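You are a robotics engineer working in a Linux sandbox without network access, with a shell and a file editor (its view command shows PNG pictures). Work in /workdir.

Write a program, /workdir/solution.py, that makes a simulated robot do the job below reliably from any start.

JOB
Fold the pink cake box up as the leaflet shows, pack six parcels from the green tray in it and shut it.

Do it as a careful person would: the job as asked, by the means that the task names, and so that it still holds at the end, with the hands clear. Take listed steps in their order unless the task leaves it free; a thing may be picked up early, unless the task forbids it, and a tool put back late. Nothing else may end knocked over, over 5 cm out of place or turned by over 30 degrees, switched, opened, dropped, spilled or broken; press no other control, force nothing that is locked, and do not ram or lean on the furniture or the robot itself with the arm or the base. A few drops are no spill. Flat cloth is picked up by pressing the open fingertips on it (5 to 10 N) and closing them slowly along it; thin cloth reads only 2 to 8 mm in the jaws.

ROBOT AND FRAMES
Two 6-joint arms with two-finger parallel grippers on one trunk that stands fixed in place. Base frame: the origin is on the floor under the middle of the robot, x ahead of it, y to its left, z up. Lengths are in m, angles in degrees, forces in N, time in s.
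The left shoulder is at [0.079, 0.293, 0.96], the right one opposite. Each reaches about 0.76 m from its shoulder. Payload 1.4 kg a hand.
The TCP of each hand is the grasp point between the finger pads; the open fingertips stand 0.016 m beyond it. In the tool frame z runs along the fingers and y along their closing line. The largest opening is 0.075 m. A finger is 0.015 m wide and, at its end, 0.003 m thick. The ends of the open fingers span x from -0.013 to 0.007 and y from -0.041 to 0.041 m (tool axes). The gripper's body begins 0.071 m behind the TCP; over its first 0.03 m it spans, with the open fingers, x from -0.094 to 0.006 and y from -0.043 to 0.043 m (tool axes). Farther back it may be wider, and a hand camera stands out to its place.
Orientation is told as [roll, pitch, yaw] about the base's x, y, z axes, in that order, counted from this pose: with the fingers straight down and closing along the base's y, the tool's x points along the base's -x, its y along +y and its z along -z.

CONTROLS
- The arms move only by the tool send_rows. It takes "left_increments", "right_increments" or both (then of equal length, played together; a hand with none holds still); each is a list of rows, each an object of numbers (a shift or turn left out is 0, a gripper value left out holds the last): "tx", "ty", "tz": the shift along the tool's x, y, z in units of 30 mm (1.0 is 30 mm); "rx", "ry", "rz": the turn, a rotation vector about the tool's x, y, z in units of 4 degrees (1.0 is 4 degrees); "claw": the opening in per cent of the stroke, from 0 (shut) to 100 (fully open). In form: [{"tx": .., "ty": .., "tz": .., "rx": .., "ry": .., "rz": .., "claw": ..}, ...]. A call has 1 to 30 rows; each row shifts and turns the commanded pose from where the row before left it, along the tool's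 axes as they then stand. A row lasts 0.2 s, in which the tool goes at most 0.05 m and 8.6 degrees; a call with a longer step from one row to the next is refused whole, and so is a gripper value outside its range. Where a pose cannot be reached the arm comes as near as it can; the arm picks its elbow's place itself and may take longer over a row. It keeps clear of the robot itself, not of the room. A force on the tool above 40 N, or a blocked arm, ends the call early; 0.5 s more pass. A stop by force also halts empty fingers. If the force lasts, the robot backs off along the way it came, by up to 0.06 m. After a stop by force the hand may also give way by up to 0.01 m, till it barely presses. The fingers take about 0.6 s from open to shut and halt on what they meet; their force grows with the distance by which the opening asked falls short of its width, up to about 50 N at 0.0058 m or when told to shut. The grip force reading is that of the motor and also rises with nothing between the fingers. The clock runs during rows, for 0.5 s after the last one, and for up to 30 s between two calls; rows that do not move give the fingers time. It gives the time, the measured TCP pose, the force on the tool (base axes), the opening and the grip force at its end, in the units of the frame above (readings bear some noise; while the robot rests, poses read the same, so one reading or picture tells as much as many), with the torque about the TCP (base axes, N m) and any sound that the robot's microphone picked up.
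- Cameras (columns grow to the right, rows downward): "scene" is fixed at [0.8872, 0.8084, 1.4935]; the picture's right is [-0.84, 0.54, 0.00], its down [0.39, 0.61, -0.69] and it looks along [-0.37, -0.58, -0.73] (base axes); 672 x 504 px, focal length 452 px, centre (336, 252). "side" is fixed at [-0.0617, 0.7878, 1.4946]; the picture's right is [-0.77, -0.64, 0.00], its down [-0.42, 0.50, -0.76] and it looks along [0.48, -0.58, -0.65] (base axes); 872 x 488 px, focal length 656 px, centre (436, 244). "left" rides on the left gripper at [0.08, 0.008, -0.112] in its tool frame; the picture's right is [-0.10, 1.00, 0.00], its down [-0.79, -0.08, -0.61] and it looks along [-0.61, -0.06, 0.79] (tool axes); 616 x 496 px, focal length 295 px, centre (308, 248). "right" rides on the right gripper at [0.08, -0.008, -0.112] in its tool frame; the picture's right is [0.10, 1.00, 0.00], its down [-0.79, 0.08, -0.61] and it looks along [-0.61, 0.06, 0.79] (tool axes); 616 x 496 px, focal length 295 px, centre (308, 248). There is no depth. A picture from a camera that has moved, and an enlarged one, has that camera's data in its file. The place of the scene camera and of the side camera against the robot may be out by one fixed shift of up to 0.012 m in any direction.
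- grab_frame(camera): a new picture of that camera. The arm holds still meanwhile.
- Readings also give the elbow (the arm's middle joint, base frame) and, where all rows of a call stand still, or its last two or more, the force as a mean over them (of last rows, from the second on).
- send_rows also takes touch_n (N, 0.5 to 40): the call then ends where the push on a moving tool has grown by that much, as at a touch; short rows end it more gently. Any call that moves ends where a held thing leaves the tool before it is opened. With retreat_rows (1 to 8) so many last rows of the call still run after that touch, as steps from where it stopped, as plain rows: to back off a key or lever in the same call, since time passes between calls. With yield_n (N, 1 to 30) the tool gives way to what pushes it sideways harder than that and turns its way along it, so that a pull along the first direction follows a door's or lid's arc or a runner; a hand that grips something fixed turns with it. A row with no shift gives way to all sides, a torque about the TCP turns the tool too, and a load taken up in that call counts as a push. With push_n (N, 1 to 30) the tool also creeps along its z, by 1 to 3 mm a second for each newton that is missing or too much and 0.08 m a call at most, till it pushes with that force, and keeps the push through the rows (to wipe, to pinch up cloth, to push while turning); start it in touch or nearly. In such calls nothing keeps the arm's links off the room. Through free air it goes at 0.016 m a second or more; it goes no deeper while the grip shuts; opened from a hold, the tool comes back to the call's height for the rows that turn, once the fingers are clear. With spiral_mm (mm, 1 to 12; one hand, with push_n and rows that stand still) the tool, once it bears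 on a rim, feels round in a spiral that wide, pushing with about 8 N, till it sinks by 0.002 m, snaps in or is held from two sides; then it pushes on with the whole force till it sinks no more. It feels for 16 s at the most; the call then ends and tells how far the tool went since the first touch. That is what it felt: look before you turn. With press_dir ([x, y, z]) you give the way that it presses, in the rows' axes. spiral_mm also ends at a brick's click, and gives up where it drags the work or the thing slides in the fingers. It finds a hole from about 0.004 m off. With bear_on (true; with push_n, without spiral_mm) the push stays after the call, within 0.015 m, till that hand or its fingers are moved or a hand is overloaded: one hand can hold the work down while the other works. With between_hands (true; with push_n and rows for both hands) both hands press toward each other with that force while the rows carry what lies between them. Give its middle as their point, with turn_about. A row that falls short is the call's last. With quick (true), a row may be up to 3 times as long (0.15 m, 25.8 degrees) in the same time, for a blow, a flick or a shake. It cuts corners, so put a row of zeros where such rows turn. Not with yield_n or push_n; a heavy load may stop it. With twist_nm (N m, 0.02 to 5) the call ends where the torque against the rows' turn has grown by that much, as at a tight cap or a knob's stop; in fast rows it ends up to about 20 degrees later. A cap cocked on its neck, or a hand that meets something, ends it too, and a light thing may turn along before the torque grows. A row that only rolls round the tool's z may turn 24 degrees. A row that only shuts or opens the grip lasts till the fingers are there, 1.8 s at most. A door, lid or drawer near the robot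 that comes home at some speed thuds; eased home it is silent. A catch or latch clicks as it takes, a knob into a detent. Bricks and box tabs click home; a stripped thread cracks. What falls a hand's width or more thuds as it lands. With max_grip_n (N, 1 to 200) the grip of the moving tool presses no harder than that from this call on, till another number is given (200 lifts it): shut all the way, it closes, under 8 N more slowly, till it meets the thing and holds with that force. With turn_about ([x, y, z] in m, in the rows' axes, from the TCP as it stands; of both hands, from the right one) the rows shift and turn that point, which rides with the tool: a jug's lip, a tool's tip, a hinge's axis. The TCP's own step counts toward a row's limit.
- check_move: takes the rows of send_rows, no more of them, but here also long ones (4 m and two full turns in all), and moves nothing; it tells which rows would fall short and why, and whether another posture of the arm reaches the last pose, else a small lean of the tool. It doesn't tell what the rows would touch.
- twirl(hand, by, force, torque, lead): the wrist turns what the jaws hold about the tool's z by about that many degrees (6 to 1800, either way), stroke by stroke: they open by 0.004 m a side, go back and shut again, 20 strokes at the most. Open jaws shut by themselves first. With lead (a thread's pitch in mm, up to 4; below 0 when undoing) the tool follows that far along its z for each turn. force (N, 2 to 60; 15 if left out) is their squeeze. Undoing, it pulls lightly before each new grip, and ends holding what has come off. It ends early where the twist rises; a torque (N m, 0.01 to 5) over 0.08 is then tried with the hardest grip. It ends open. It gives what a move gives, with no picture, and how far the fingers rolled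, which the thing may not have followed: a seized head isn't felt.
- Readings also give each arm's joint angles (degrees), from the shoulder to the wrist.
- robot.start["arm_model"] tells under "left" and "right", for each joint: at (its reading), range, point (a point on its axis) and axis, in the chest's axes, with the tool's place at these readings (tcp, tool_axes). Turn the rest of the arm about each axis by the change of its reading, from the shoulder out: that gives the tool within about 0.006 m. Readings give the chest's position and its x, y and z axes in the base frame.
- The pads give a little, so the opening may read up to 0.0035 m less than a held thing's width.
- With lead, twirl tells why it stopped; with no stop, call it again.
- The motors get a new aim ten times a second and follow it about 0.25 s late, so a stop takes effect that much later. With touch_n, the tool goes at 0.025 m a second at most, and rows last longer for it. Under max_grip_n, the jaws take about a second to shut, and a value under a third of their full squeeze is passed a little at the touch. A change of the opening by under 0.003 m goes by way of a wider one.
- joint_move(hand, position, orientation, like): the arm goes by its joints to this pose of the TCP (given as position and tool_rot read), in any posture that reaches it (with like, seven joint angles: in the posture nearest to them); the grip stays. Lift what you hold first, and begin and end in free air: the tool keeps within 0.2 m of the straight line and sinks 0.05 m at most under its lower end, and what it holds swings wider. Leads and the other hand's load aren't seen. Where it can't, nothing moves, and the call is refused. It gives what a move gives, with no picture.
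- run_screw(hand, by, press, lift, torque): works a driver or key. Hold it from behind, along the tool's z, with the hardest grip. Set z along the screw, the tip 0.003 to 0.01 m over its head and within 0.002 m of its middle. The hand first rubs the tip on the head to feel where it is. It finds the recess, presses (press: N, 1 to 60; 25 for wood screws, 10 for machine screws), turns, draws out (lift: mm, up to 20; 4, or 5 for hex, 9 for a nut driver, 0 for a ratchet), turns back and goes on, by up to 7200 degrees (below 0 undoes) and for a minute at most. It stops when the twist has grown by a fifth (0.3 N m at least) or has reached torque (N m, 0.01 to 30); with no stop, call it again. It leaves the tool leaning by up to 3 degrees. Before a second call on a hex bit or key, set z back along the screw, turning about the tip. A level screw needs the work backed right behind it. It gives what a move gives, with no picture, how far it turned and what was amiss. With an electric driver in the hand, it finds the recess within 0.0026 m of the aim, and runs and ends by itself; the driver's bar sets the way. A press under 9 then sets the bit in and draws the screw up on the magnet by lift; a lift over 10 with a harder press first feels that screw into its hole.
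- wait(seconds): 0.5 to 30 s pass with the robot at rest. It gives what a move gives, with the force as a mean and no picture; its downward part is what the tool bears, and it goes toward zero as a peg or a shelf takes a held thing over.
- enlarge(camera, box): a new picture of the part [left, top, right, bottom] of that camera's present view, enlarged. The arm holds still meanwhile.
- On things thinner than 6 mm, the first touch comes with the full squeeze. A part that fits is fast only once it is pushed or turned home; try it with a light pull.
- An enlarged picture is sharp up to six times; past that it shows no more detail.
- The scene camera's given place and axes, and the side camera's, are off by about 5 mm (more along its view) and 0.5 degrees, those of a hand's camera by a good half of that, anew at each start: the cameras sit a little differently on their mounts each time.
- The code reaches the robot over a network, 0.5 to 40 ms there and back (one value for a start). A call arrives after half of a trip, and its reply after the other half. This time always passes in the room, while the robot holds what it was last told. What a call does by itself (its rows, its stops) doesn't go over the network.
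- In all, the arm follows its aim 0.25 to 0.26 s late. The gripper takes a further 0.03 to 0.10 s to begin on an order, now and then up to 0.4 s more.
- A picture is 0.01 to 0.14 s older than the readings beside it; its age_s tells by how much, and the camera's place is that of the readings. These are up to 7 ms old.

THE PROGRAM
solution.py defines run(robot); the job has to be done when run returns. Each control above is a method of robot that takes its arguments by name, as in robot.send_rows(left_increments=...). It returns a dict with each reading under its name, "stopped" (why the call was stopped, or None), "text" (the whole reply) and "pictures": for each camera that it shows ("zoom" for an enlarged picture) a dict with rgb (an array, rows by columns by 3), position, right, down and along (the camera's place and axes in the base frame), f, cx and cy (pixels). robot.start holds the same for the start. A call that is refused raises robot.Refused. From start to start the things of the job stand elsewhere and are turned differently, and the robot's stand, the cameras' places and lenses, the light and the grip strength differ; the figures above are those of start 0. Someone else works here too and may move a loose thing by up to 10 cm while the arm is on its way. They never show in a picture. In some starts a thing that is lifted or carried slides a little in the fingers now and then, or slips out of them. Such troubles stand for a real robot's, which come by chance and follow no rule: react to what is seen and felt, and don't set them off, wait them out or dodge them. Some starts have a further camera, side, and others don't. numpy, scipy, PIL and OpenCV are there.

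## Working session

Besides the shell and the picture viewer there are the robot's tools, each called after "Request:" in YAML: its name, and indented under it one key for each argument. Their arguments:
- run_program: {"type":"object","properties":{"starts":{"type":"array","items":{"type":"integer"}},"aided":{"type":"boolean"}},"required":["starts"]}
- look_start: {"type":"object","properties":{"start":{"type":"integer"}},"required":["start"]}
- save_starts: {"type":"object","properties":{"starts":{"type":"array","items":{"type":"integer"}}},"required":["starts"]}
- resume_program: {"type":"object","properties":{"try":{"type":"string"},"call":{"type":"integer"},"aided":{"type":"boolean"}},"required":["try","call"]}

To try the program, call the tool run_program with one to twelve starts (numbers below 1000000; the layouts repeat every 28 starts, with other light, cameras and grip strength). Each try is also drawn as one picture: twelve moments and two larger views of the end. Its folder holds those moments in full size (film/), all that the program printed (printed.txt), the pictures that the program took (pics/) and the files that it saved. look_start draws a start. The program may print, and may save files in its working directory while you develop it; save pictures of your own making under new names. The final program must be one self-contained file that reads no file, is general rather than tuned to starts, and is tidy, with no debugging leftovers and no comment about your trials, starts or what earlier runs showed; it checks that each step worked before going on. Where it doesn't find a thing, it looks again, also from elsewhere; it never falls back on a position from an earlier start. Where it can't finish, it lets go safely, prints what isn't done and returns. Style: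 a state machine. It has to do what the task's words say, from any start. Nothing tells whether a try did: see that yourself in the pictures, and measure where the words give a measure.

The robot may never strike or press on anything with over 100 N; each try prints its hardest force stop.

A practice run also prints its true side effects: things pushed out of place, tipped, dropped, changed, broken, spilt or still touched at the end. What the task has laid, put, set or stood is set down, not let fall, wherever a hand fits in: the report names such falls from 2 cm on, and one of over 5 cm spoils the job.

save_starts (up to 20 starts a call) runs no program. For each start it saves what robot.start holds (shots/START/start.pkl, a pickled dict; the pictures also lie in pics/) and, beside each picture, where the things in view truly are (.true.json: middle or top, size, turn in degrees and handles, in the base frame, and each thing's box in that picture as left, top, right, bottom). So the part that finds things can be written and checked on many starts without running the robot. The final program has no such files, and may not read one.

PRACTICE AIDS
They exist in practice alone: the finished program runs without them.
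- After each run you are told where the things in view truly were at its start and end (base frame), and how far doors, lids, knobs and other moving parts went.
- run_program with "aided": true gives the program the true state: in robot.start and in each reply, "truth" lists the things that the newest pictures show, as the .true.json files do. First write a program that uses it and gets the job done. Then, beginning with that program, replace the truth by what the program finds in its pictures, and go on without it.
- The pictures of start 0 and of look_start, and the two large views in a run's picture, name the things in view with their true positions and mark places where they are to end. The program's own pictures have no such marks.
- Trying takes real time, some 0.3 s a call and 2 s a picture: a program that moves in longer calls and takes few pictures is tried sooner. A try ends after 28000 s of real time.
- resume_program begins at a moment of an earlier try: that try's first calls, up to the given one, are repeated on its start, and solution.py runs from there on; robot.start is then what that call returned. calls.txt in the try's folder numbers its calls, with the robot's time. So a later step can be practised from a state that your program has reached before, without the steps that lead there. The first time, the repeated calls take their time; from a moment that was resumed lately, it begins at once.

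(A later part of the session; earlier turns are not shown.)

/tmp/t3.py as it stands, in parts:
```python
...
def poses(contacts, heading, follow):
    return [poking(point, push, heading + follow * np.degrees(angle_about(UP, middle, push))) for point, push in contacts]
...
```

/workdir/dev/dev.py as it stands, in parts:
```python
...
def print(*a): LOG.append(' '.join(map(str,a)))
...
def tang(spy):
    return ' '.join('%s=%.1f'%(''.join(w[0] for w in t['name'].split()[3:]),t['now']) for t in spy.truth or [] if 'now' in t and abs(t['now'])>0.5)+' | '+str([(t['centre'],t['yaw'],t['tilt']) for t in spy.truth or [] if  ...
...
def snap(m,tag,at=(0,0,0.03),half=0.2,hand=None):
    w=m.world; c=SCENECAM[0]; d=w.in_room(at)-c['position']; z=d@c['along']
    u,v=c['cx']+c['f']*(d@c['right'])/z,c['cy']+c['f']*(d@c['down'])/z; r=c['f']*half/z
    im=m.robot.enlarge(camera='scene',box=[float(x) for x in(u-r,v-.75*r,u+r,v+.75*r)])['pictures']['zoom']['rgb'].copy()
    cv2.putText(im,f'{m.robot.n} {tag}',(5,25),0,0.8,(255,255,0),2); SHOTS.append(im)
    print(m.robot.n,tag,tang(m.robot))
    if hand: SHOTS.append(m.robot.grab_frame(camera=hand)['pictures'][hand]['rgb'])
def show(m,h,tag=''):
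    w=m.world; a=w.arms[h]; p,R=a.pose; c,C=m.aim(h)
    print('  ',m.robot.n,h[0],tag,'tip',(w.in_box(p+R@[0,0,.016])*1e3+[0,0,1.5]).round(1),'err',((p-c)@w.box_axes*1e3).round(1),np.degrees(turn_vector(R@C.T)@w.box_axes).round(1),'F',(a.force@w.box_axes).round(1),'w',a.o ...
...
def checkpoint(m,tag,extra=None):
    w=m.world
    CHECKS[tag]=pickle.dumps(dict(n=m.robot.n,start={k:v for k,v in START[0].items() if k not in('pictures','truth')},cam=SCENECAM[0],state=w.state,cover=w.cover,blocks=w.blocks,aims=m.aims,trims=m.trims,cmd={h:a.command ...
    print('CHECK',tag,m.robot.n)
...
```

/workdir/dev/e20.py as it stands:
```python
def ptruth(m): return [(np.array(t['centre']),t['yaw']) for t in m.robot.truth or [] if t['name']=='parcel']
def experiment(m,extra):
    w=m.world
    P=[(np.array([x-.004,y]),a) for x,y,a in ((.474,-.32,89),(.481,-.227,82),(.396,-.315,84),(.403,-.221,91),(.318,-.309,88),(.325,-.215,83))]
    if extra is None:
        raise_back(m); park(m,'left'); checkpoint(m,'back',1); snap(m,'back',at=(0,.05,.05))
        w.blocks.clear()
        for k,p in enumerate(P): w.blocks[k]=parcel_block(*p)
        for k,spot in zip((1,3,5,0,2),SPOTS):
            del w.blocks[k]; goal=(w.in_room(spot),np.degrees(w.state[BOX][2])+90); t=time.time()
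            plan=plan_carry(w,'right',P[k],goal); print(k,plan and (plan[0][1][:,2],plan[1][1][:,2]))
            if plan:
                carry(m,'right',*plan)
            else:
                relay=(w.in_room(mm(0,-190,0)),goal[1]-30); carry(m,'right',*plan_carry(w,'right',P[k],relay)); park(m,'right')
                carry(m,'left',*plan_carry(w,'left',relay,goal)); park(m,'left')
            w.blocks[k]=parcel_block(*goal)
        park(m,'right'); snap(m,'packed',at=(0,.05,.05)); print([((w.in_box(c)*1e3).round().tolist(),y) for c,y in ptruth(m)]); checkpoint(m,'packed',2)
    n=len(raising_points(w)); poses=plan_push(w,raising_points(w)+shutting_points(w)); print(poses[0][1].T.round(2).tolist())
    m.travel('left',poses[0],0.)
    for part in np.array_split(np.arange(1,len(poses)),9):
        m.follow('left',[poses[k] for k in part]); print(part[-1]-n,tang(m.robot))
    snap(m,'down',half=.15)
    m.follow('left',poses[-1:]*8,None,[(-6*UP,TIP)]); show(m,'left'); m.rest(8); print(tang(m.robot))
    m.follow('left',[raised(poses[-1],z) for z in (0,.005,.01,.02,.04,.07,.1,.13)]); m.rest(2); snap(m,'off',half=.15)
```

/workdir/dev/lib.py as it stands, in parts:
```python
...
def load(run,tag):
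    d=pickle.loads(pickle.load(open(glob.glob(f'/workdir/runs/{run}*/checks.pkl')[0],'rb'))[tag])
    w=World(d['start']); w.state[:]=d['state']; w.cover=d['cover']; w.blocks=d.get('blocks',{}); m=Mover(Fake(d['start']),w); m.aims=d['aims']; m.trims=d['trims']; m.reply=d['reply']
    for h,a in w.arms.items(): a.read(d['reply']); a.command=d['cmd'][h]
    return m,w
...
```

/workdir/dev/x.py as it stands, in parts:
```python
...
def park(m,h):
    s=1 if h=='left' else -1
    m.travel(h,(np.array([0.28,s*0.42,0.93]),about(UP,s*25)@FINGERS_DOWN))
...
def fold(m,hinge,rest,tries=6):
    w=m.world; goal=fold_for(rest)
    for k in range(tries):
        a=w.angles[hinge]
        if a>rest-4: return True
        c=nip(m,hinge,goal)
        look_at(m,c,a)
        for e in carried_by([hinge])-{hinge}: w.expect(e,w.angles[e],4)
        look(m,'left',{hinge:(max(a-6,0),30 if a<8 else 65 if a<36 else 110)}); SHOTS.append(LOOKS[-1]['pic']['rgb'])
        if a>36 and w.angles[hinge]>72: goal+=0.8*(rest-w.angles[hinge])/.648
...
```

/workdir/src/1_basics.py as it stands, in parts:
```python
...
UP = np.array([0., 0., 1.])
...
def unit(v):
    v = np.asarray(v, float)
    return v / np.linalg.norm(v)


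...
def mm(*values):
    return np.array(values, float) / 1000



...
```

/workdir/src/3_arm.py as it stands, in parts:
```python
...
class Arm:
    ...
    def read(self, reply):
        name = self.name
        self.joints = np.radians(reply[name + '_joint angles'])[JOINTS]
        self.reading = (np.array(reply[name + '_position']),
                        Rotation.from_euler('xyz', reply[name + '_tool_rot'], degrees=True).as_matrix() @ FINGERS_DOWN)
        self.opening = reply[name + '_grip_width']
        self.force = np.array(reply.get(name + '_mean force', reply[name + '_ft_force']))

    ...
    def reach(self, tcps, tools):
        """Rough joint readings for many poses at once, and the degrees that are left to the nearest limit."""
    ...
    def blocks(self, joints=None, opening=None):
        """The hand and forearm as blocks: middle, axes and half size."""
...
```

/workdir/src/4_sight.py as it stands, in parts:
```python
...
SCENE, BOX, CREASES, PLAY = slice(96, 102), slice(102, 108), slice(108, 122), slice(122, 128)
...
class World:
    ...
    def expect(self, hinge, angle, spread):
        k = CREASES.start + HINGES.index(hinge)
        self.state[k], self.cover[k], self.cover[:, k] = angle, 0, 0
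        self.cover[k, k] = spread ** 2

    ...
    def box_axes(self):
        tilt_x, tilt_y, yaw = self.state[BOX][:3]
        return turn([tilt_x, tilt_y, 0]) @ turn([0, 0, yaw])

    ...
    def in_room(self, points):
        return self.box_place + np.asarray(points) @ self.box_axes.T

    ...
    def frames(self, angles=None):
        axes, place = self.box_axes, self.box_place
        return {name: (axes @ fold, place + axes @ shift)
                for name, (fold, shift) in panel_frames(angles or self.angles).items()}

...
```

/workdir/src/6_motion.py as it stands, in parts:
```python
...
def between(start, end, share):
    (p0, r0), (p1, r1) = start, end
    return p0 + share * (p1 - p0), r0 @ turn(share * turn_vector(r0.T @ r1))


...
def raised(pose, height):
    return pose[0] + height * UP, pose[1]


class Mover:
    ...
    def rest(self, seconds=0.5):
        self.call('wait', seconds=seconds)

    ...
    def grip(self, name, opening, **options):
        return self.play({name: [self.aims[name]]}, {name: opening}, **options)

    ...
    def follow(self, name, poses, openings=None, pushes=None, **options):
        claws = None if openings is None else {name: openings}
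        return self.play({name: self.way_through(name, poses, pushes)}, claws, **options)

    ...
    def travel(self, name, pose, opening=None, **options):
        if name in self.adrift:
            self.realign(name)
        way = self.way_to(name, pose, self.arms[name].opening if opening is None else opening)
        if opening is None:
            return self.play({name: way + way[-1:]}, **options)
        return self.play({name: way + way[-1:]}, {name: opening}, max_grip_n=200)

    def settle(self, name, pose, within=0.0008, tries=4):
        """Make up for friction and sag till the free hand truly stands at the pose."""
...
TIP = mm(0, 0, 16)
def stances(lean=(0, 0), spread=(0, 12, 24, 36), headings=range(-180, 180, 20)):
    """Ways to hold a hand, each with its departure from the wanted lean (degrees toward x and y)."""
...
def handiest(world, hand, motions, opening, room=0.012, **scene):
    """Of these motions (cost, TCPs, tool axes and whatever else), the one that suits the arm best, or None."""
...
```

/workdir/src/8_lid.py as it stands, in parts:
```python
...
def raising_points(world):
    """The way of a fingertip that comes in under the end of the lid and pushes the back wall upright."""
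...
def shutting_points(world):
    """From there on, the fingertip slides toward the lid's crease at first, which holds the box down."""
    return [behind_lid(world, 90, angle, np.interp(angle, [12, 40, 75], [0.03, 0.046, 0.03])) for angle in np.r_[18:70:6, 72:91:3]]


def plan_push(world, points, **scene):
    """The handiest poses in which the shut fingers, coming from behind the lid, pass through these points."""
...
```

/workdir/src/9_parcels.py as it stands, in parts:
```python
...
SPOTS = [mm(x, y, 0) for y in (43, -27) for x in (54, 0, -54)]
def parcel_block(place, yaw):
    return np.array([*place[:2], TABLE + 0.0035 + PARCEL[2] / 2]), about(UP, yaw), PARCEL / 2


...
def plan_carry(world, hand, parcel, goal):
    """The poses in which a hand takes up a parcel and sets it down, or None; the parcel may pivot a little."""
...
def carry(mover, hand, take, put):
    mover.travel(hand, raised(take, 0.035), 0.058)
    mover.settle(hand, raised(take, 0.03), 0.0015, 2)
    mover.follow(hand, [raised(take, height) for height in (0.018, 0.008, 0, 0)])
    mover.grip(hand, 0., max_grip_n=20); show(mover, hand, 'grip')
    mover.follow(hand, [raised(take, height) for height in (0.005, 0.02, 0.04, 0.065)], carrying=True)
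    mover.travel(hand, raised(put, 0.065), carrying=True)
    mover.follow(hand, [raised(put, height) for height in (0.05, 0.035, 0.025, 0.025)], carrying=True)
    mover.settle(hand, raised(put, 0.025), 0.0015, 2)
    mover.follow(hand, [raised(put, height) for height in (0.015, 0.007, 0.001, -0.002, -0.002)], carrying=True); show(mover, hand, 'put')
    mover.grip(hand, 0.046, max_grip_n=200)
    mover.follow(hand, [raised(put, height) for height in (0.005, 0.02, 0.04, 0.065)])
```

```bash
cd /workdir && W=200 ./p | grep -v "grip tip\|put tip"
```

```text
/workdir/runs/060_start18
(0, 10, 1) 46 [ 0.   -0.03  0.02] [ 0.25  0.32 -0.92]
lf=92.1 iw=95.6 wt=83.5 lfe=89.6 l=14.0 rs=90.8 ls=88.9 llw=88.2 | [([0.429, 0.162, 0.721], 0.0, 0)]
lf=92.5 iw=95.6 wt=83.5 lfe=89.6 l=0.9 rs=90.8 ls=88.9 llw=88.2 | [([0.427, 0.163, 0.721], 1.0, 0)]
iw=95.6 wt=83.6 lf=92.5 lfe=89.6 rs=90.8 ls=88.9 l=-0.7 rbe=88.0 | [([0.427, 0.163, 0.721], 1.0, 0)]
[[-0.21, -0.89, 0.39], [-0.96, 0.11, -0.26], [0.18, -0.43, -0.88]]
lf=92.5 iw=95.6 wt=83.6 l=2.2 lfe=89.6 rs=90.7 ls=88.9 llw=88.2 | [([0.428, 0.163, 0.721], 1.0, 0)]
lf=92.5 iw=95.6 wt=83.6 l=11.0 lfe=89.6 rs=90.7 ls=88.9 llw=88.2 | [([0.428, 0.163, 0.721], 1.0, 0)]
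lf=92.5 iw=95.6 wt=83.6 l=11.3 lfe=89.6 rs=90.7 ls=88.9 llw=88.2 | [([0.428, 0.163, 0.721], 1.0, 0)]
lf=92.5 iw=95.5 wt=83.6 l=14.0 lfe=89.6 rs=90.7 ls=88.9 llw=88.2 | [([0.428, 0.163, 0.721], 1.0, 0)]
lf=92.5 iw=95.5 wt=83.6 l=14.0 lfe=89.6 rs=90.7 ls=88.9 llw=88.2 | [([0.428, 0.163, 0.721], 1.0, 0)]
lf=92.5 iw=95.5 wt=83.6 l=0.7 lfe=89.6 rs=90.7 ls=88.9 llw=88.2 | [([0.428, 0.163, 0.721], 1.0, 0)]
CHECK back 506
507 back wt=83.6 iw=95.5 fw=89.4 rfe=89.6 lfe=89.6 rs=90.7 ls=88.9 rbe=89.1 | [([0.429, 0.163, 0.721], 0.0, 0)]
1 None
3 (array([-0.01,  0.41, -0.91]), array([ 0.3 ,  0.42, -0.86]))
5 (array([ 0.05,  0.4 , -0.91]), array([-0.01,  0.41, -0.91]))
0 (array([-0.01, -0.59, -0.81]), array([ 0.12,  0.59, -0.8 ]))
  STOP 564 stopped in row 4 (right hand): the held thing left the tool; the commanded pose is now the
  STOP 565 stopped in row 1 (right hand): the held thing left the tool; the commanded pose is now the
    mover.follow(hand, [raised(put, height) for height in (0.05, 0.035, 0.025, 0.025)], carrying=True)
  File "solution.py", line 870, in follow
    return self.play({name: self.way_through(name, poses, pushes)}, claws, **options)
  File "solution.py", line 864, in way_through
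    raise Trouble(f'the {name} hand cannot reach {np.round(pose[0], 3)}')
<run_path>.Trouble: the right hand cannot reach [0.47 0.13 0.8 ]
```

View /workdir/pics/shots0.png

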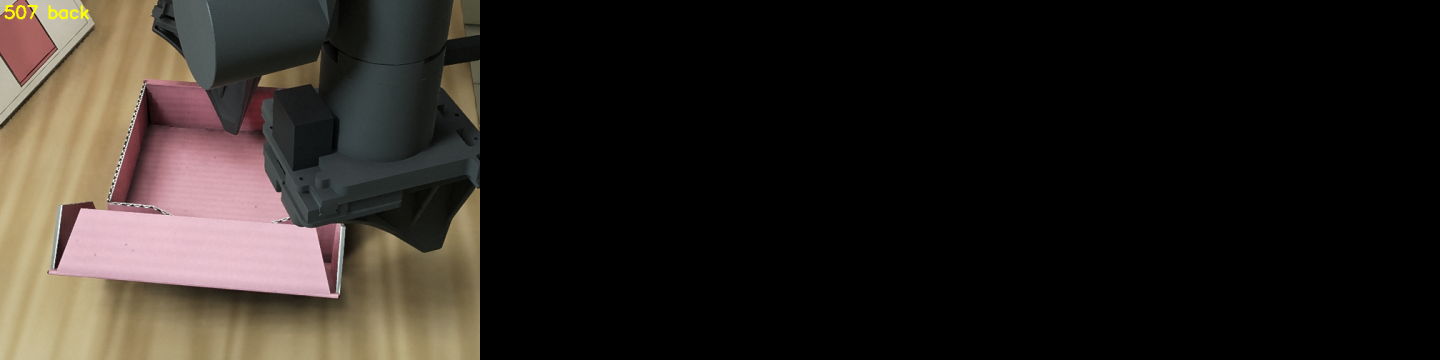

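```bash
cd /workdir && W=200 ./p | grep  "grip tip\|put tip\|STOP\| > "; cat runs/060_start18/printed.txt | tail -5; python3 - <<'E'
import pickle,numpy as np
L=pickle.load(open('runs/060_start18/log.pkl','rb'))
for n,k,a,r in L:
    if n>=548 or 517<n<534:
        P=[t['centre'] for t in r.get('truth',[]) if t['name']=='parcel']
        print(n,k,len(a.get('right_increments',a.get('left_increments',[]))),r.get('time'),*[(r.get(h+'_position'),r.get(h+'_grip_width')) for h in(('right',) if n>540 else ('left',))],[p for p in P if p[2]>.736],r['stopped'] and r['text'][:300])
E
```

```text
   511 r grip tip [  45.  -391.7    7.7] err [1.4 0.2 0.3] [ 0.4  0.1 -0.2] F [-1.4 -0.2  1.6] w 0.0353 19.8
   517 r put tip [   0.5 -188.9    6.2] err [0.6 1.1 0.7] [0.2 0.3 0.3] F [-3.9 -3.3  0.8] w 0.0353 20.1
   525 l grip tip [   1.4 -190.     6.1] err [ 1.5  0.  -1.4] [ 0.1  0.3 -0.5] F [-0.5  0.2  2.2] w 0.0353 19.6
   531 l put tip [54.1 43.  11.2] err [ 0.3 -0.1  5.7] [ 0.4  0.7 -0.3] F [-2.2 -1.2  5.6] w 0.0353 20.0
   538 r grip tip [ -33.  -380.8    6.5] err [ 1.1  0.2 -1.4] [-0.6  0.2 -0.2] F [-1.7 -0.2  1.4] w 0.0356 16.2
   544 r put tip [ 3.3 46.7 16.3] err [1.2 0.8 3. ] [0.1 0.2 0.5] F [-2.1 -2.2  5.8] w 0.0356 16.3
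   551 r grip tip [-114.2 -391.8    7. ] err [ 0.  -1.2 -0.9] [-0.6 -0.  -0.1] F [-0.7 -0.1  1. ] w 0.0356 18.9
   556 r put tip [-55.2  27.8   8.1] err [-1.1 -0.   2. ] [-0.1  0.3  0.3] F [-2.7 -2.7  3.7] w 0.0356 19.3
   563 r grip tip [  32.8 -487.9    7.1] err [-0.9  0.9 -1.5] [0.4 0.4 0.4] F [-0.9  0.1  2.2] w 0.0356 20.0
  STOP 564 stopped in row 4 (right hand): the held thing left the tool; the commanded pose is now the
  STOP 565 stopped in row 1 (right hand): the held thing left the tool; the commanded pose is now the
518 send_rows 1 1011.9 ([0.2898, 0.4216, 0.9298], 0.0) [] None
519 send_rows 4 1013.3 ([0.2899, 0.4216, 0.9298], 0.0) [] None
520 send_rows 15 1016.9 ([0.2899, 0.4216, 0.9298], 0.0) [] None
521 send_rows 23 1022.5 ([0.4251, -0.0341, 0.7815], 0.0578) [] None
522 send_rows 2 1023.4 ([0.429, -0.0338, 0.7741], 0.0578) [] None
523 send_rows 2 1024.3 ([0.4329, -0.0348, 0.775], 0.0578) [] None
524 send_rows 4 1025.6 ([0.4315, -0.0329, 0.745], 0.0578) [] None
525 send_rows 1 1027.5 ([0.4317, -0.0331, 0.7439], 0.0353) [] None
526 send_rows 4 1028.9 ([0.434, -0.035, 0.8034], 0.0353) [[0.437, -0.029, 0.787]] None
527 send_rows 25 1034.5 ([0.4823, 0.2024, 0.8017], 0.0353) [[0.481, 0.203, 0.786]] None
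528 send_rows 4 1035.8 ([0.4851, 0.2026, 0.7663], 0.0353) [[0.484, 0.203, 0.752]] None
529 send_rows 2 1036.8 ([0.4807, 0.2032, 0.7633], 0.0353) [[0.48, 0.205, 0.748]] None
530 send_rows 2 1037.7 ([0.4816, 0.2027, 0.765], 0.0353) [[0.481, 0.204, 0.75]] None
531 send_rows 5 1039.2 ([0.4819, 0.2032, 0.7458], 0.0353) [] None
532 send_rows 1 1040.4 ([0.4837, 0.2034, 0.7431], 0.0465) [] None
533 send_rows 4 1041.8 ([0.4862, 0.2013, 0.8038], 0.0465) [] None
548 send_rows 2 1074.3 ([0.3251, -0.2338, 0.773], 0.0578) [] None
549 send_rows 2 1075.2 ([0.3238, -0.2338, 0.7719], 0.0578) [] None
550 send_rows 4 1076.6 ([0.3221, -0.2345, 0.7424], 0.0578) [] None
551 send_rows 1 1078.5 ([0.3229, -0.2348, 0.7425], 0.0356) [] None
552 send_rows 4 1079.8 ([0.329, -0.2349, 0.8055], 0.0356) [[0.33, -0.214, 0.796]] None
553 send_rows 15 1083.6 ([0.3764, 0.1881, 0.8148], 0.0356) [[0.375, 0.202, 0.8]] None
554 send_rows 4 1085.0 ([0.3753, 0.1864, 0.7735], 0.0356) [[0.374, 0.2, 0.758]] None
555 send_rows 2 1085.9 ([0.3755, 0.1867, 0.7721], 0.0356) [[0.374, 0.201, 0.757]] None
556 send_rows 5 1087.4 ([0.3753, 0.1872, 0.7473], 0.0356) [] None
557 send_rows 1 1088.3 ([0.3755, 0.1883, 0.7463], 0.0465) [] None
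558 send_rows 4 1089.6 ([0.3825, 0.1969, 0.8156], 0.0465) [] None
559 send_rows 30 1096.5 ([0.4763, -0.3066, 0.8343], 0.0584) [] None
560 send_rows 5 1098.0 ([0.4763, -0.3147, 0.7776], 0.0584) [] None
561 send_rows 2 1099.0 ([0.4746, -0.3154, 0.7728], 0.0584) [] None
562 send_rows 4 1100.3 ([0.4733, -0.3153, 0.7428], 0.0584) [] None
563 send_rows 1 1102.2 ([0.4732, -0.3157, 0.7415], 0.0356) [] None
564 send_rows 4 1104.6 ([0.4724, -0.3158, 0.8032], 0.0083) [] time: 1104.6
left_position: [0.2924, 0.4242, 0.9323]
left_tool_rot: [-0.6, -1.5, 22.2]
left_ft_force: [-0.4, -0.4, -0.6]
left_moment: [0.01, -0.03, 0.01]
left_grip_width: 0.0465
left_finger_force: 0.1
left_joint angles: [-27.7, 7.4, 0.0, 107.4, 63.8, 89.2, -5.5]
left_elbow: [0.108, 0.3252, 1.222]
ri
565 send_rows 30 1105.7 ([0.4725, -0.3156, 0.8042], 0.0) [] time: 1105.7
left_position: [0.2924, 0.4241, 0.9323]
left_tool_rot: [-0.7, -1.5, 22.2]
left_ft_force: [-0.2, -0.2, 0.6]
left_moment: [-0.03, -0.01, -0.04]
left_grip_width: 0.0465
left_finger_force: 0.2
left_joint angles: [-27.7, 7.4, 0.0, 107.4, 63.9, 89.2, -5.5]
left_elbow: [0.108, 0.3252, 1.222]
r
```

```bash
cd /workdir
python3 - <<'E'
s=open('src/9_parcels.py').read()
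s=s.replace("""    mover.follow(hand, [raised(take, height) for height in (0.005, 0.02, 0.04, 0.065)], carrying=True)
    mover.travel(hand, raised(put, 0.065), carrying=True)
""","""    if (mover.arms[hand].opening < 0.03 or mover.follow(hand, [raised(take, height) for height in (0.005, 0.02, 0.04, 0.065)], carrying=True)
            or mover.travel(hand, raised(put, 0.065), carrying=True)):
        return False
""")
s+="    return True\n"
open('src/9_parcels.py','w').write(s)
open('dev/e20.py','w').write('''def ptruth(m): return [(np.array(t['centre']),t['yaw']) for t in m.robot.truth or [] if t['name']=='parcel']
def experiment(m,extra):
    w=m.world; w.expect('back',41,2)
    P=[(np.array([x-.004,y]),a) for x,y,a in ((.474,-.32,89),(.481,-.227,82),(.396,-.315,84),(.403,-.221,91),(.318,-.309,88),(.325,-.215,83))]
    if extra==1:
        w.blocks.clear()
        for k,p in enumerate(P): w.blocks[k]=parcel_block(*p)
        for k,spot in zip((3,5,0,2,4,1),SPOTS[1:]+SPOTS[:1]):
            del w.blocks[k]; goal=(w.in_room(spot),np.degrees(w.state[BOX][2])+90)
            for _ in range(3):
                plan=plan_carry(w,'right',P[k],goal)
                if not plan or carry(m,'right',*plan): break
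                m.grip('right',.058,max_grip_n=200); m.rest(); c,y=min(ptruth(m),key=lambda p:np.linalg.norm(p[0][:2]-P[k][0]) if k<9 else 0); P[k]=(c[:2]-[.004,0],y); print('again',P[k])
            w.blocks[k]=parcel_block(*goal)
        park(m,'right'); snap(m,'packed',at=(0,.05,.05)); checkpoint(m,'packed',2)
    n=len(raising_points(w)); poses=plan_push(w,raising_points(w)+shutting_points(w)); print(poses[0][1].T.round(2).tolist())
    m.travel('left',poses[0],0.)
    for part in np.array_split(np.arange(1,len(poses)),9):
        m.follow('left',[poses[k] for k in part]); print(part[-1]-n,tang(m.robot))
        if 0<part[-1]-n<12: snap(m,'')
    snap(m,'down',half=.15)
    m.follow('left',poses[-1:]*8,None,[(-6*UP,TIP)]); show(m,'left'); m.rest(8); print(tang(m.robot))
    m.follow('left',[raised(poses[-1],z) for z in (0,.005,.01,.02,.04,.07,.1,.13)]); m.rest(2); snap(m,'off',half=.15)
''')
E
./b e20 060_start18 back
```

```text
resume call 506
```

Request:
resume_program:
  try: "060_start18"
  call: 506
  aided: true

```text
start 18: the program ran to its end; ended at 1158 s after 93 calls; force stops 0; side effects: cake box lid is still touched; picture: runs/061_start18/film.png
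truly, at the start (base frame, m): pink cake box middle [0.433, 0.112, 0.721], turned 5.0 degrees; parcel middle [0.474, -0.32, 0.733], turned 89.0 degrees; pink cake box inside top [0.433, 0.114, 0.723], turned 5.0 degrees; parcel middle [0.481, -0.227, 0.733], turned 82.0 degrees; parcel middle [0.396, -0.315, 0.733], turned 84.0 degrees; parcel middle [0.403, -0.221, 0.733], turned 91.0 degrees; parcel middle [0.318, -0.309, 0.733], turned 88.0 degrees; parcel middle [0.325, -0.215, 0.733], turned 83.0 degrees; pink cake box left front ear middle [0.324, -0.01, 0.721], turned to -0.0 degrees (shut 90.0, open 0.0); pink cake box left side middle [0.315, 0.102, 0.721], turned to 0.0 degrees (shut 90.0, open 0.0); pink cake box front wall middle [0.443, 0.001, 0.721], turned to -0.0 degrees (shut 90.0, open 0.0); pink cake box wall top middle [0.445, -0.026, 0.721], turned to -0.0 degrees (shut 90.0, open 0.0); pink cake box inner wall middle [0.448, -0.054, 0.721], turned to -0.0 degrees (shut 90.0, open 0.0); pink cake box left back ear middle [0.305, 0.212, 0.721], turned to 0.0 degrees (shut 90.0, open 0.0); green tray middle [0.399, -0.268, 0.726], turned 86.0 degrees; pink cake box back wall middle [0.424, 0.223, 0.721], turned to -0.0 degrees (shut 90.0, open 0.0)
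truly, at the end (base frame, m): pink cake box middle [0.433, 0.019, 0.721], turned 2.0 degrees; parcel middle [0.438, 0.061, 0.732], turned 92.0 degrees; parcel middle [0.38, 0.057, 0.732], turned 93.0 degrees; parcel middle [0.383, -0.016, 0.732], turned -89.0 degrees; parcel middle [0.487, -0.23, 0.733], turned 82.0 degrees; pink cake box lid flap middle [0.431, 0.091, 0.932], turned to 92.5 degrees (shut 90.0, open 0.0); pink cake box lid middle [0.43, 0.111, 0.852], turned to 5.9 degrees (shut 90.0, open 0.0); pink cake box left lid wing middle [0.34, 0.089, 0.855], turned to 88.1 degrees (shut 90.0, open 0.0); pink cake box right lid wing middle [0.522, 0.095, 0.855], turned to 86.5 degrees (shut 90.0, open 0.0); pink cake box back wall middle [0.43, 0.108, 0.746], turned to 83.8 degrees (shut 90.0, open 0.0); pink cake box left back ear middle [0.363, 0.1, 0.747], turned to 89.4 degrees (shut 90.0, open 0.0); pink cake box right back ear middle [0.497, 0.105, 0.746], turned to 89.3 degrees (shut 90.0, open 0.0); pink cake box left side middle [0.338, 0.016, 0.746], turned to 88.9 degrees (shut 90.0, open 0.0); pink cake box right side middle [0.527, 0.022, 0.746], turned to 90.7 degrees (shut 90.0, open 0.0); pink cake box wall top middle [0.436, -0.064, 0.771], turned to 83.6 degrees (shut 90.0, open 0.0); pink cake box inner wall middle [0.436, -0.061, 0.747], turned to 95.5 degrees (shut 90.0, open 0.0)
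truly, parts that move: pink cake box left front ear turns from 90 (shut) to 0 (open) degrees: -0 at the start, -0 to 89.6 on the way, 89.6 at the end; pink cake box left side turns from 90 (shut) to 0 (open) degrees: 0 at the start, 0 to 88.9 on the way, 88.9 at the end; pink cake box front wall turns from 90 (shut) to 0 (open) degrees: -0 at the start, -0 to -0 on the way, -0 at the end; pink cake box wall top turns from 90 (shut) to 0 (open) degrees: -0 at the start, -0 to 83.6 on the way, 83.6 at the end; pink cake box inner wall turns from 90 (shut) to 0 (open) degrees: -0 at the start, -0 to 95.6 on the way, 95.5 at the end; pink cake box left back ear turns from 90 (shut) to 0 (open) degrees: 0 at the start, 0 to 90 on the way, 89.4 at the end; pink cake box back wall turns from 90 (shut) to 0 (open) degrees: -0 at the start, -0 to 90.5 on the way, 83.8 at the end; pink cake box left lid wing turns from 90 (shut) to 0 (open) degrees: 88.2 at the start, 88.1 to 88.2 on the way, 88.1 at the end
```

```bash
cd /workdir && W=200 ./p | grep -v "grip tip\|put tip"
```

```text
/workdir/runs/061_start18
  STOP 563 stopped in row 14 (right hand): the held thing left the tool; the commanded pose is now th
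again (array([ 0.38, -0.2 ]), 176.0)
580 packed llw=88.2 lf=92.5 lbe=89.6 rlw=86.5 bw=40.5 ls=88.9 | [([0.429, 0.164, 0.721], 0.0, 0)]
CHECK packed 580
[[-0.54, -0.8, 0.26], [-0.79, 0.37, -0.49], [0.3, -0.47, -0.83]]
-13 lf=92.5 llw=88.2 rlw=86.5 bw=40.5 lbe=89.6 rbe=89.1 ls=88.9 | [([0.429, 0.164, 0.721], 0.0, 0)]
-9 lf=92.5 l=1.6 llw=88.2 rlw=86.5 bw=58.0 lbe=89.6 rbe=89.1 ls=88.9 | [([0.429, 0.164, 0.721], 0.0, 0)]
-5 lf=92.5 l=4.2 llw=88.2 rlw=86.5 bw=78.7 lbe=89.6 rbe=89.1 ls=88.9 | [([0.429, 0.164, 0.721], 0.0, 0)]
-1 lf=92.5 l=14.0 llw=88.2 rlw=86.5 bw=90.5 lbe=90.0 rbe=90.0 ls=88.9 | [([0.429, 0.164, 0.721], 0.0, 0)]
3 l=7.3 lf=92.5 llw=88.2 rlw=86.5 bw=89.7 lbe=89.9 rbe=89.7 ls=88.9 | [([0.429, 0.103, 0.721], 2.0, 0)]
587  l=7.2 lf=92.5 llw=88.2 rlw=86.5 bw=89.6 lbe=89.9 rbe=89.7 ls=88.9 rs=90.7 | [([0.429, 0.102, 0.721], 2.0, 0)]
6 l=8.0 lf=92.5 llw=88.2 rlw=86.5 bw=90.5 lbe=90.0 rbe=90.0 ls=88.9 | [([0.43, 0.073, 0.721], 2.0, 0)]
589  l=8.0 lf=92.5 llw=88.2 rlw=86.5 bw=90.5 lbe=90.0 rbe=90.0 ls=88.9 | [([0.43, 0.073, 0.721], 2.0, 0)]
9 l=5.8 bw=88.2 llw=88.2 lbe=89.7 rlw=86.5 lf=92.5 rbe=89.5 ls=88.9 rs=90.7 | [([0.431, 0.036, 0.721], 2.0, 0)]
591  l=5.8 bw=88.2 llw=88.2 lbe=89.7 rlw=86.5 lf=92.5 rbe=89.5 ls=88.9 rs=90.7 | [([0.431, 0.036, 0.721], 2.0, 0)]
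12 l=5.0 bw=87.4 lbe=89.6 rbe=89.5 llw=88.2 rlw=86.5 lf=92.5 ls=88.9 rs=90.7 | [([0.432, 0.027, 0.721], 2.0, 0)]
15 bw=87.7 l=4.6 lbe=89.5 rbe=89.5 llw=88.2 rlw=86.5 ls=88.9 lf=92.5 rs=90.7 | [([0.432, 0.024, 0.721], 3.0, 0)]
594 down bw=87.7 l=4.6 lbe=89.5 rbe=89.5 llw=88.2 rlw=86.5 ls=88.9 rs=90.7 lf=92.5 | [([0.432, 0.024, 0.721], 3.0, 0)]
   595 l  tip [ -5.8 -39.9  48.3] err [ 0.9 -1.8  3. ] [-0.8 -0.5 -0.3] F [-1.4  0.7  1.7] w 0.0 39.1
bw=87.0 lbe=89.5 l=5.6 rbe=89.4 llw=88.2 rlw=86.5 ls=88.9 rs=90.7 lf=92.5 | [([0.432, 0.024, 0.721], 3.0, 0)]
599 off lf=92.5 l=5.9 llw=88.1 rlw=86.5 bw=83.8 lbe=89.4 rbe=89.3 ls=88.9 rs=90.7 | [([0.433, 0.019, 0.721], 2.0, 0)]
```

View /workdir/pics/shots0.png

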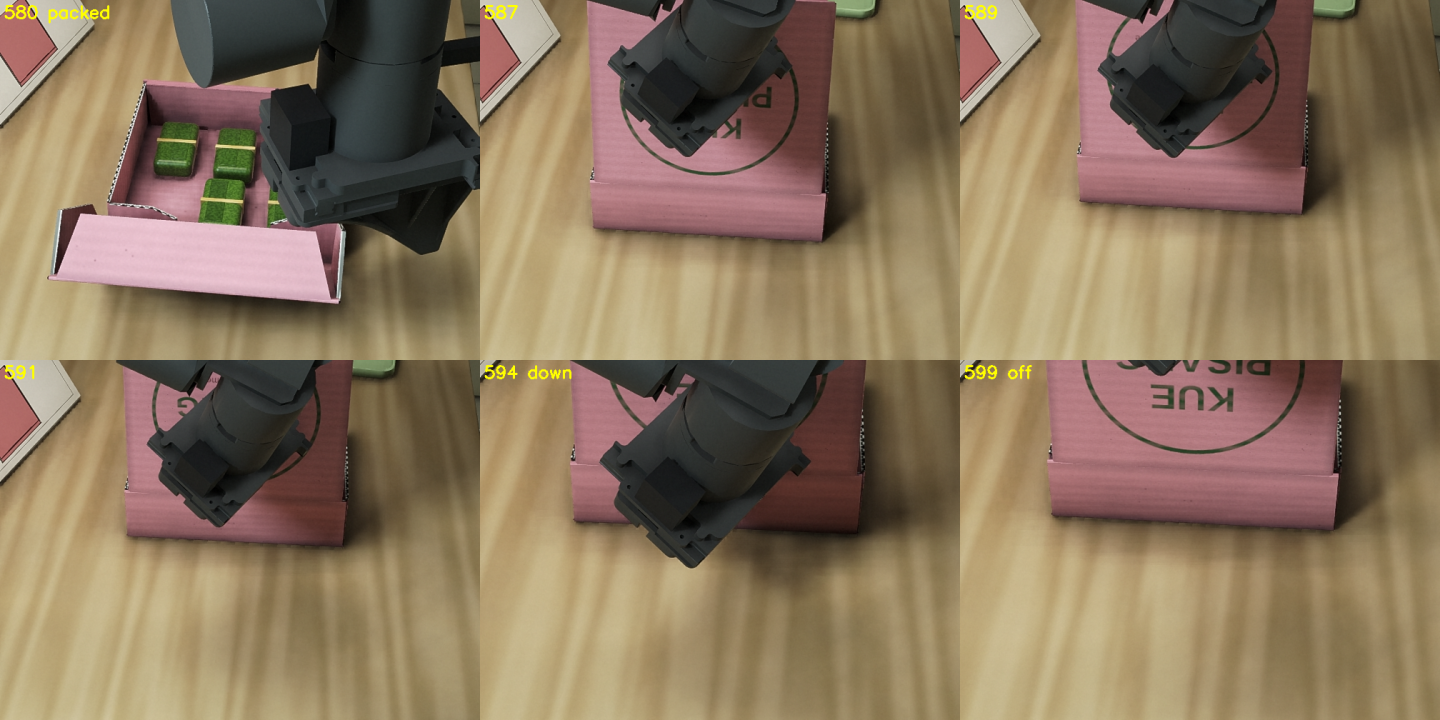

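```bash
cd /workdir
cat >> src/8_lid.py <<'E'


def lid_block(world, back, lid):
    fold, shift = world.frames({'back': back, 'lid': lid})['lid']
    return shift + fold @ mm(0, 217, 20), fold, mm(92, 81, 22)


def plan_stop(world, other):
    """The pose in which the shut fingers of the right hand keep the box from sliding off ahead of the lid."""
    point = world.in_room(mm(0, -93, 30))
    lean = 40 * world.box_axes[:2, 1] + 10 * unit(world.box_place - world.arms['right'].points[0])[:2]
    motions = [(0.3 * cost, [point - tool @ TIP], [tool]) for cost, tool in stances(lean, (0, 10, 20))]
    motion = handiest(world, 'right', motions, 0, 0.002, other=other)
    return motion and (motion[1][0], motion[2][0])
E
cat > dev/e21.py <<'E'
def experiment(m,extra):
    w=m.world; a=w.arms['left']
    n=len(raising_points(w)); poses=plan_push(w,raising_points(w)+shutting_points(w)); print(poses[0][1].T.round(2).tolist())
    stop=plan_stop(w,[lid_block(w,90,x) for x in (30,45,60)]+[b for p in poses[n::4]+poses[-1:] for b in a.blocks(a.reach(*p)[0],0)]); print(stop[1].T.round(2).tolist())
    off=(stop[0]-0.02*w.box_axes[:,1],stop[1]); m.travel('right',off,0.); m.follow('right',[between(off,stop,k) for k in(.4,.8,1,1)]); m.settle('right',stop,.002,2)
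    m.travel('left',poses[0],0.)
    for part in [np.arange(1,n)]+np.array_split(np.arange(n,len(poses)),6):
        m.follow('left',[poses[k] for k in part]); print(part[-1]-n,tang(m.robot))
        if 0<part[-1]-n<14: snap(m,'',at=(0,0,.06))
    snap(m,'down',half=.15)
    m.follow('left',poses[-1:]*8,None,[(-6*UP,TIP)]); show(m,'left'); m.rest(8); print(tang(m.robot))
    m.follow('left',[raised(poses[-1],z) for z in (0,.005,.01,.02,.04,.07,.1,.13)]); m.rest(2); snap(m,'off',half=.15)
E
./b e21 061_start18 packed
```

```text
resume call 580
```

Request:
resume_program:
  try: "061_start18"
  call: 580
  aided: true

```text
start 18: the program ran to its end; ended at 1165 s after 24 calls; force stops 3, the hardest at 46 N; side effects: cake box front is still touched; cake box flap is still touched; cb parcel4 was dropped, not set down; parcel was let fall 6 cm into its place; picture: runs/062_start18/film.png
truly, at the start (base frame, m): pink cake box middle [0.433, 0.112, 0.721], turned 5.0 degrees; parcel middle [0.474, -0.32, 0.733], turned 89.0 degrees; pink cake box inside top [0.433, 0.114, 0.723], turned 5.0 degrees; parcel middle [0.481, -0.227, 0.733], turned 82.0 degrees; parcel middle [0.396, -0.315, 0.733], turned 84.0 degrees; parcel middle [0.403, -0.221, 0.733], turned 91.0 degrees; parcel middle [0.318, -0.309, 0.733], turned 88.0 degrees; parcel middle [0.325, -0.215, 0.733], turned 83.0 degrees; pink cake box left front ear middle [0.324, -0.01, 0.721], turned to -0.0 degrees (shut 90.0, open 0.0); pink cake box left side middle [0.315, 0.102, 0.721], turned to 0.0 degrees (shut 90.0, open 0.0); pink cake box front wall middle [0.443, 0.001, 0.721], turned to -0.0 degrees (shut 90.0, open 0.0); pink cake box wall top middle [0.445,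 -0.026, 0.721], turned to -0.0 degrees (shut 90.0, open 0.0); pink cake box inner wall middle [0.448, -0.054, 0.721], turned to -0.0 degrees (shut 90.0, open 0.0); pink cake box left back ear middle [0.305, 0.212, 0.721], turned to 0.0 degrees (shut 90.0, open 0.0); green tray middle [0.399, -0.268, 0.726], turned 86.0 degrees; pink cake box back wall middle [0.424, 0.223, 0.721], turned to -0.0 degrees (shut 90.0, open 0.0)
truly, at the end (base frame, m): pink cake box middle [0.441, 0.147, 0.721], turned -3.0 degrees; parcel middle [0.446, 0.183, 0.732], turned 89.0 degrees; parcel middle [0.39, 0.183, 0.732], turned 89.0 degrees; parcel middle [0.441, 0.113, 0.732], turned 88.0 degrees; parcel middle [0.355, -0.278, 0.733], turned 131.0 degrees; pink cake box wall top middle [0.437, 0.064, 0.77], turned to 94.7 degrees (shut 90.0, open 0.0); pink cake box front wall middle [0.437, 0.061, 0.746], turned to 89.5 degrees (shut 90.0, open 0.0); pink cake box inner wall middle [0.437, 0.068, 0.746], turned to 84.4 degrees (shut 90.0, open 0.0); pink cake box lid flap middle [0.443, 0.189, 0.91], turned to 92.6 degrees (shut 90.0, open 0.0); pink cake box left front ear middle [0.372, 0.067, 0.746], turned to 89.6 degrees (shut 90.0, open 0.0); pink cake box lid middle [0.445, 0.234, 0.841], turned to 50.1 degrees (shut 90.0, open 0.0); pink cake box right side middle [0.535, 0.143, 0.746], turned to 90.5 degrees (shut 90.0, open 0.0); pink cake box left side middle [0.346, 0.152, 0.746], turned to 89.7 degrees (shut 90.0, open 0.0); pink cake box left lid wing middle [0.353, 0.219, 0.838], turned to 88.2 degrees (shut 90.0, open 0.0); pink cake box right lid wing middle [0.535, 0.21, 0.838], turned to 86.6 degrees (shut 90.0, open 0.0); pink cake box right back ear middle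 [0.511, 0.228, 0.746], turned to 89.1 degrees (shut 90.0, open 0.0)
truly, parts that move: pink cake box left front ear turns from 90 (shut) to 0 (open) degrees: -0 at the start, -0 to 90 on the way, 89.6 at the end; pink cake box left side turns from 90 (shut) to 0 (open) degrees: 0 at the start, 0 to 89.7 on the way, 89.7 at the end; pink cake box front wall turns from 90 (shut) to 0 (open) degrees: -0 at the start, -0 to 90.1 on the way, 89.5 at the end; pink cake box wall top turns from 90 (shut) to 0 (open) degrees: -0 at the start, -0 to 94.7 on the way, 94.7 at the end; pink cake box inner wall turns from 90 (shut) to 0 (open) degrees: -0 at the start, -0 to 95.7 on the way, 84.4 at the end; pink cake box left back ear turns from 90 (shut) to 0 (open) degrees: 0 at the start, 0 to 107 on the way, 89.5 at the end; pink cake box back wall turns from 90 (shut) to 0 (open) degrees: -0 at the start, -0 to 91.2 on the way, 58.5 at the end; pink cake box right side turns from 90 (shut) to 0 (open) degrees: 90.7 at the start, 90.5 to 90.7 on the way, 90.5 at the end
```

```bash
cd /workdir && W=200 ./p | grep -v "grip tip\|put tip"
```

```text
/workdir/runs/062_start18
[[-0.54, -0.8, 0.26], [-0.79, 0.37, -0.49], [0.3, -0.47, -0.83]]
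[[-0.93, -0.2, -0.32], [-0.37, 0.65, 0.67], [0.07, 0.74, -0.67]]
-1 wt=83.5 fw=89.5 iw=95.6 lf=92.5 l=12.0 rfe=89.6 lfe=89.6 llw=88.2 rlw=86.5 rs=90.7 | [([0.427, 0.159, 0.721], 1.0, 0)]
2 wt=83.5 fw=89.5 iw=95.6 lf=92.5 l=27.8 rfe=89.6 lfe=89.6 llw=88.2 rlw=86.5 rs=90.7 | [([0.427, 0.159, 0.721], 1.0, 0)]
589  wt=83.5 fw=89.5 iw=95.6 lf=92.5 l=27.8 lfe=89.6 llw=88.2 rlw=86.5 rs=90.7 ls=88.9 bw=90.5 lbe=90.1 | [([0.427, 0.159, 0.721], 1.0, 0)]
5 wt=83.4 fw=89.5 iw=95.7 l=45.0 lf=92.5 lfe=89.6 llw=88.2 rlw=88.1 rs=90.7 ls=88.9 bw=90.5 lbe=90.1 | [([0.427, 0.159, 0.721], 1.0, 0)]
591  wt=83.4 fw=89.5 iw=95.7 l=45.0 lf=92.5 lfe=89.6 llw=88.2 rlw=88.1 rs=90.7 ls=88.9 bw=90.5 lbe=90.1 | [([0.427, 0.159, 0.721], 1.0, 0)]
8 wt=83.4 fw=89.5 iw=95.7 l=63.4 lf=92.5 lfe=89.6 llw=88.2 rlw=88.7 ls=88.9 rs=90.7 bw=90.5 lbe=90.1 | [([0.427, 0.159, 0.721], 1.0, 0)]
593  wt=83.4 fw=89.5 iw=95.7 l=63.4 lf=92.5 lfe=89.6 llw=88.2 rlw=88.7 ls=88.9 rs=90.7 bw=90.5 lbe=90.1 | [([0.427, 0.159, 0.721], 1.0, 0)]
11 wt=83.4 fw=89.4 iw=95.7 lf=92.5 l=74.5 lfe=89.6 llw=88.2 rlw=88.7 ls=88.9 rs=90.7 bw=90.5 lbe=90.1 | [([0.427, 0.159, 0.721], 1.0, 0)]
595  wt=83.4 fw=89.4 iw=95.7 lf=92.5 l=74.5 lfe=89.6 llw=88.2 rlw=88.7 ls=88.9 rs=90.7 bw=90.5 lbe=90.1 rbe=90.0 | [([0.427, 0.159, 0.721], 1.0, 0)]
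13 wt=87.4 fw=89.6 iw=91.7 lf=93.1 l=74.4 lfe=89.6 llw=88.2 rlw=88.6 ls=88.9 rs=90.6 bw=90.8 lbe=94.8 rbe=95.4 | [([0.433, 0.154, 0.721], 0.0, 0)]
597  wt=87.4 fw=89.6 iw=91.7 lf=93.1 l=74.4 lfe=89.6 llw=88.2 rlw=88.6 ls=88.9 rs=90.6 bw=90.8 lbe=95.0 rbe=95.5 | [([0.433, 0.154, 0.721], 0.0, 0)]
  STOP 598 stopped in row 2 (left hand): the force on the tool passed its limit at 43 N (the readings
15 wt=91.7 fw=90.1 iw=87.4 lf=94.7 l=74.2 lfe=90.0 llw=88.2 rlw=88.5 ls=89.4 rs=90.5 bw=91.1 lbe=106.1 rbe=106.0 | [([0.438, 0.15, 0.721], -2.0, 0)]
599 down wt=91.7 fw=90.0 iw=87.4 lf=94.7 l=74.2 lfe=90.0 llw=88.2 rlw=88.5 ls=89.4 rs=90.5 bw=91.1 lbe=106.0 rbe=106.0 | [([0.438, 0.15, 0.721], -2.0, 0)]
  STOP 600 stopped in row 4 (left hand): the force on the tool passed its limit at 44 N (the readings
   600 l  tip [  8.5 -56.5  84.4] err [-0.5 -0.1  0.1] [0. 0. 0.] F [-6.2 20.1 34.7] w 0.0 0.1
wt=94.6 fw=89.5 iw=84.5 lf=93.9 l=74.2 lfe=89.6 llw=88.2 rlw=88.5 ls=89.7 rs=90.5 bw=91.2 lbe=107.0 rbe=107.8 | [([0.441, 0.147, 0.721], -2.0, 0)]
604 off wt=94.7 fw=89.5 iw=84.4 lf=92.6 lfe=89.6 l=50.1 rs=90.5 ls=89.7 llw=88.2 rlw=86.6 rbe=89.1 lbe=89.5 bw=58.5 | [([0.441, 0.147, 0.721], -3.0, 0)]
```

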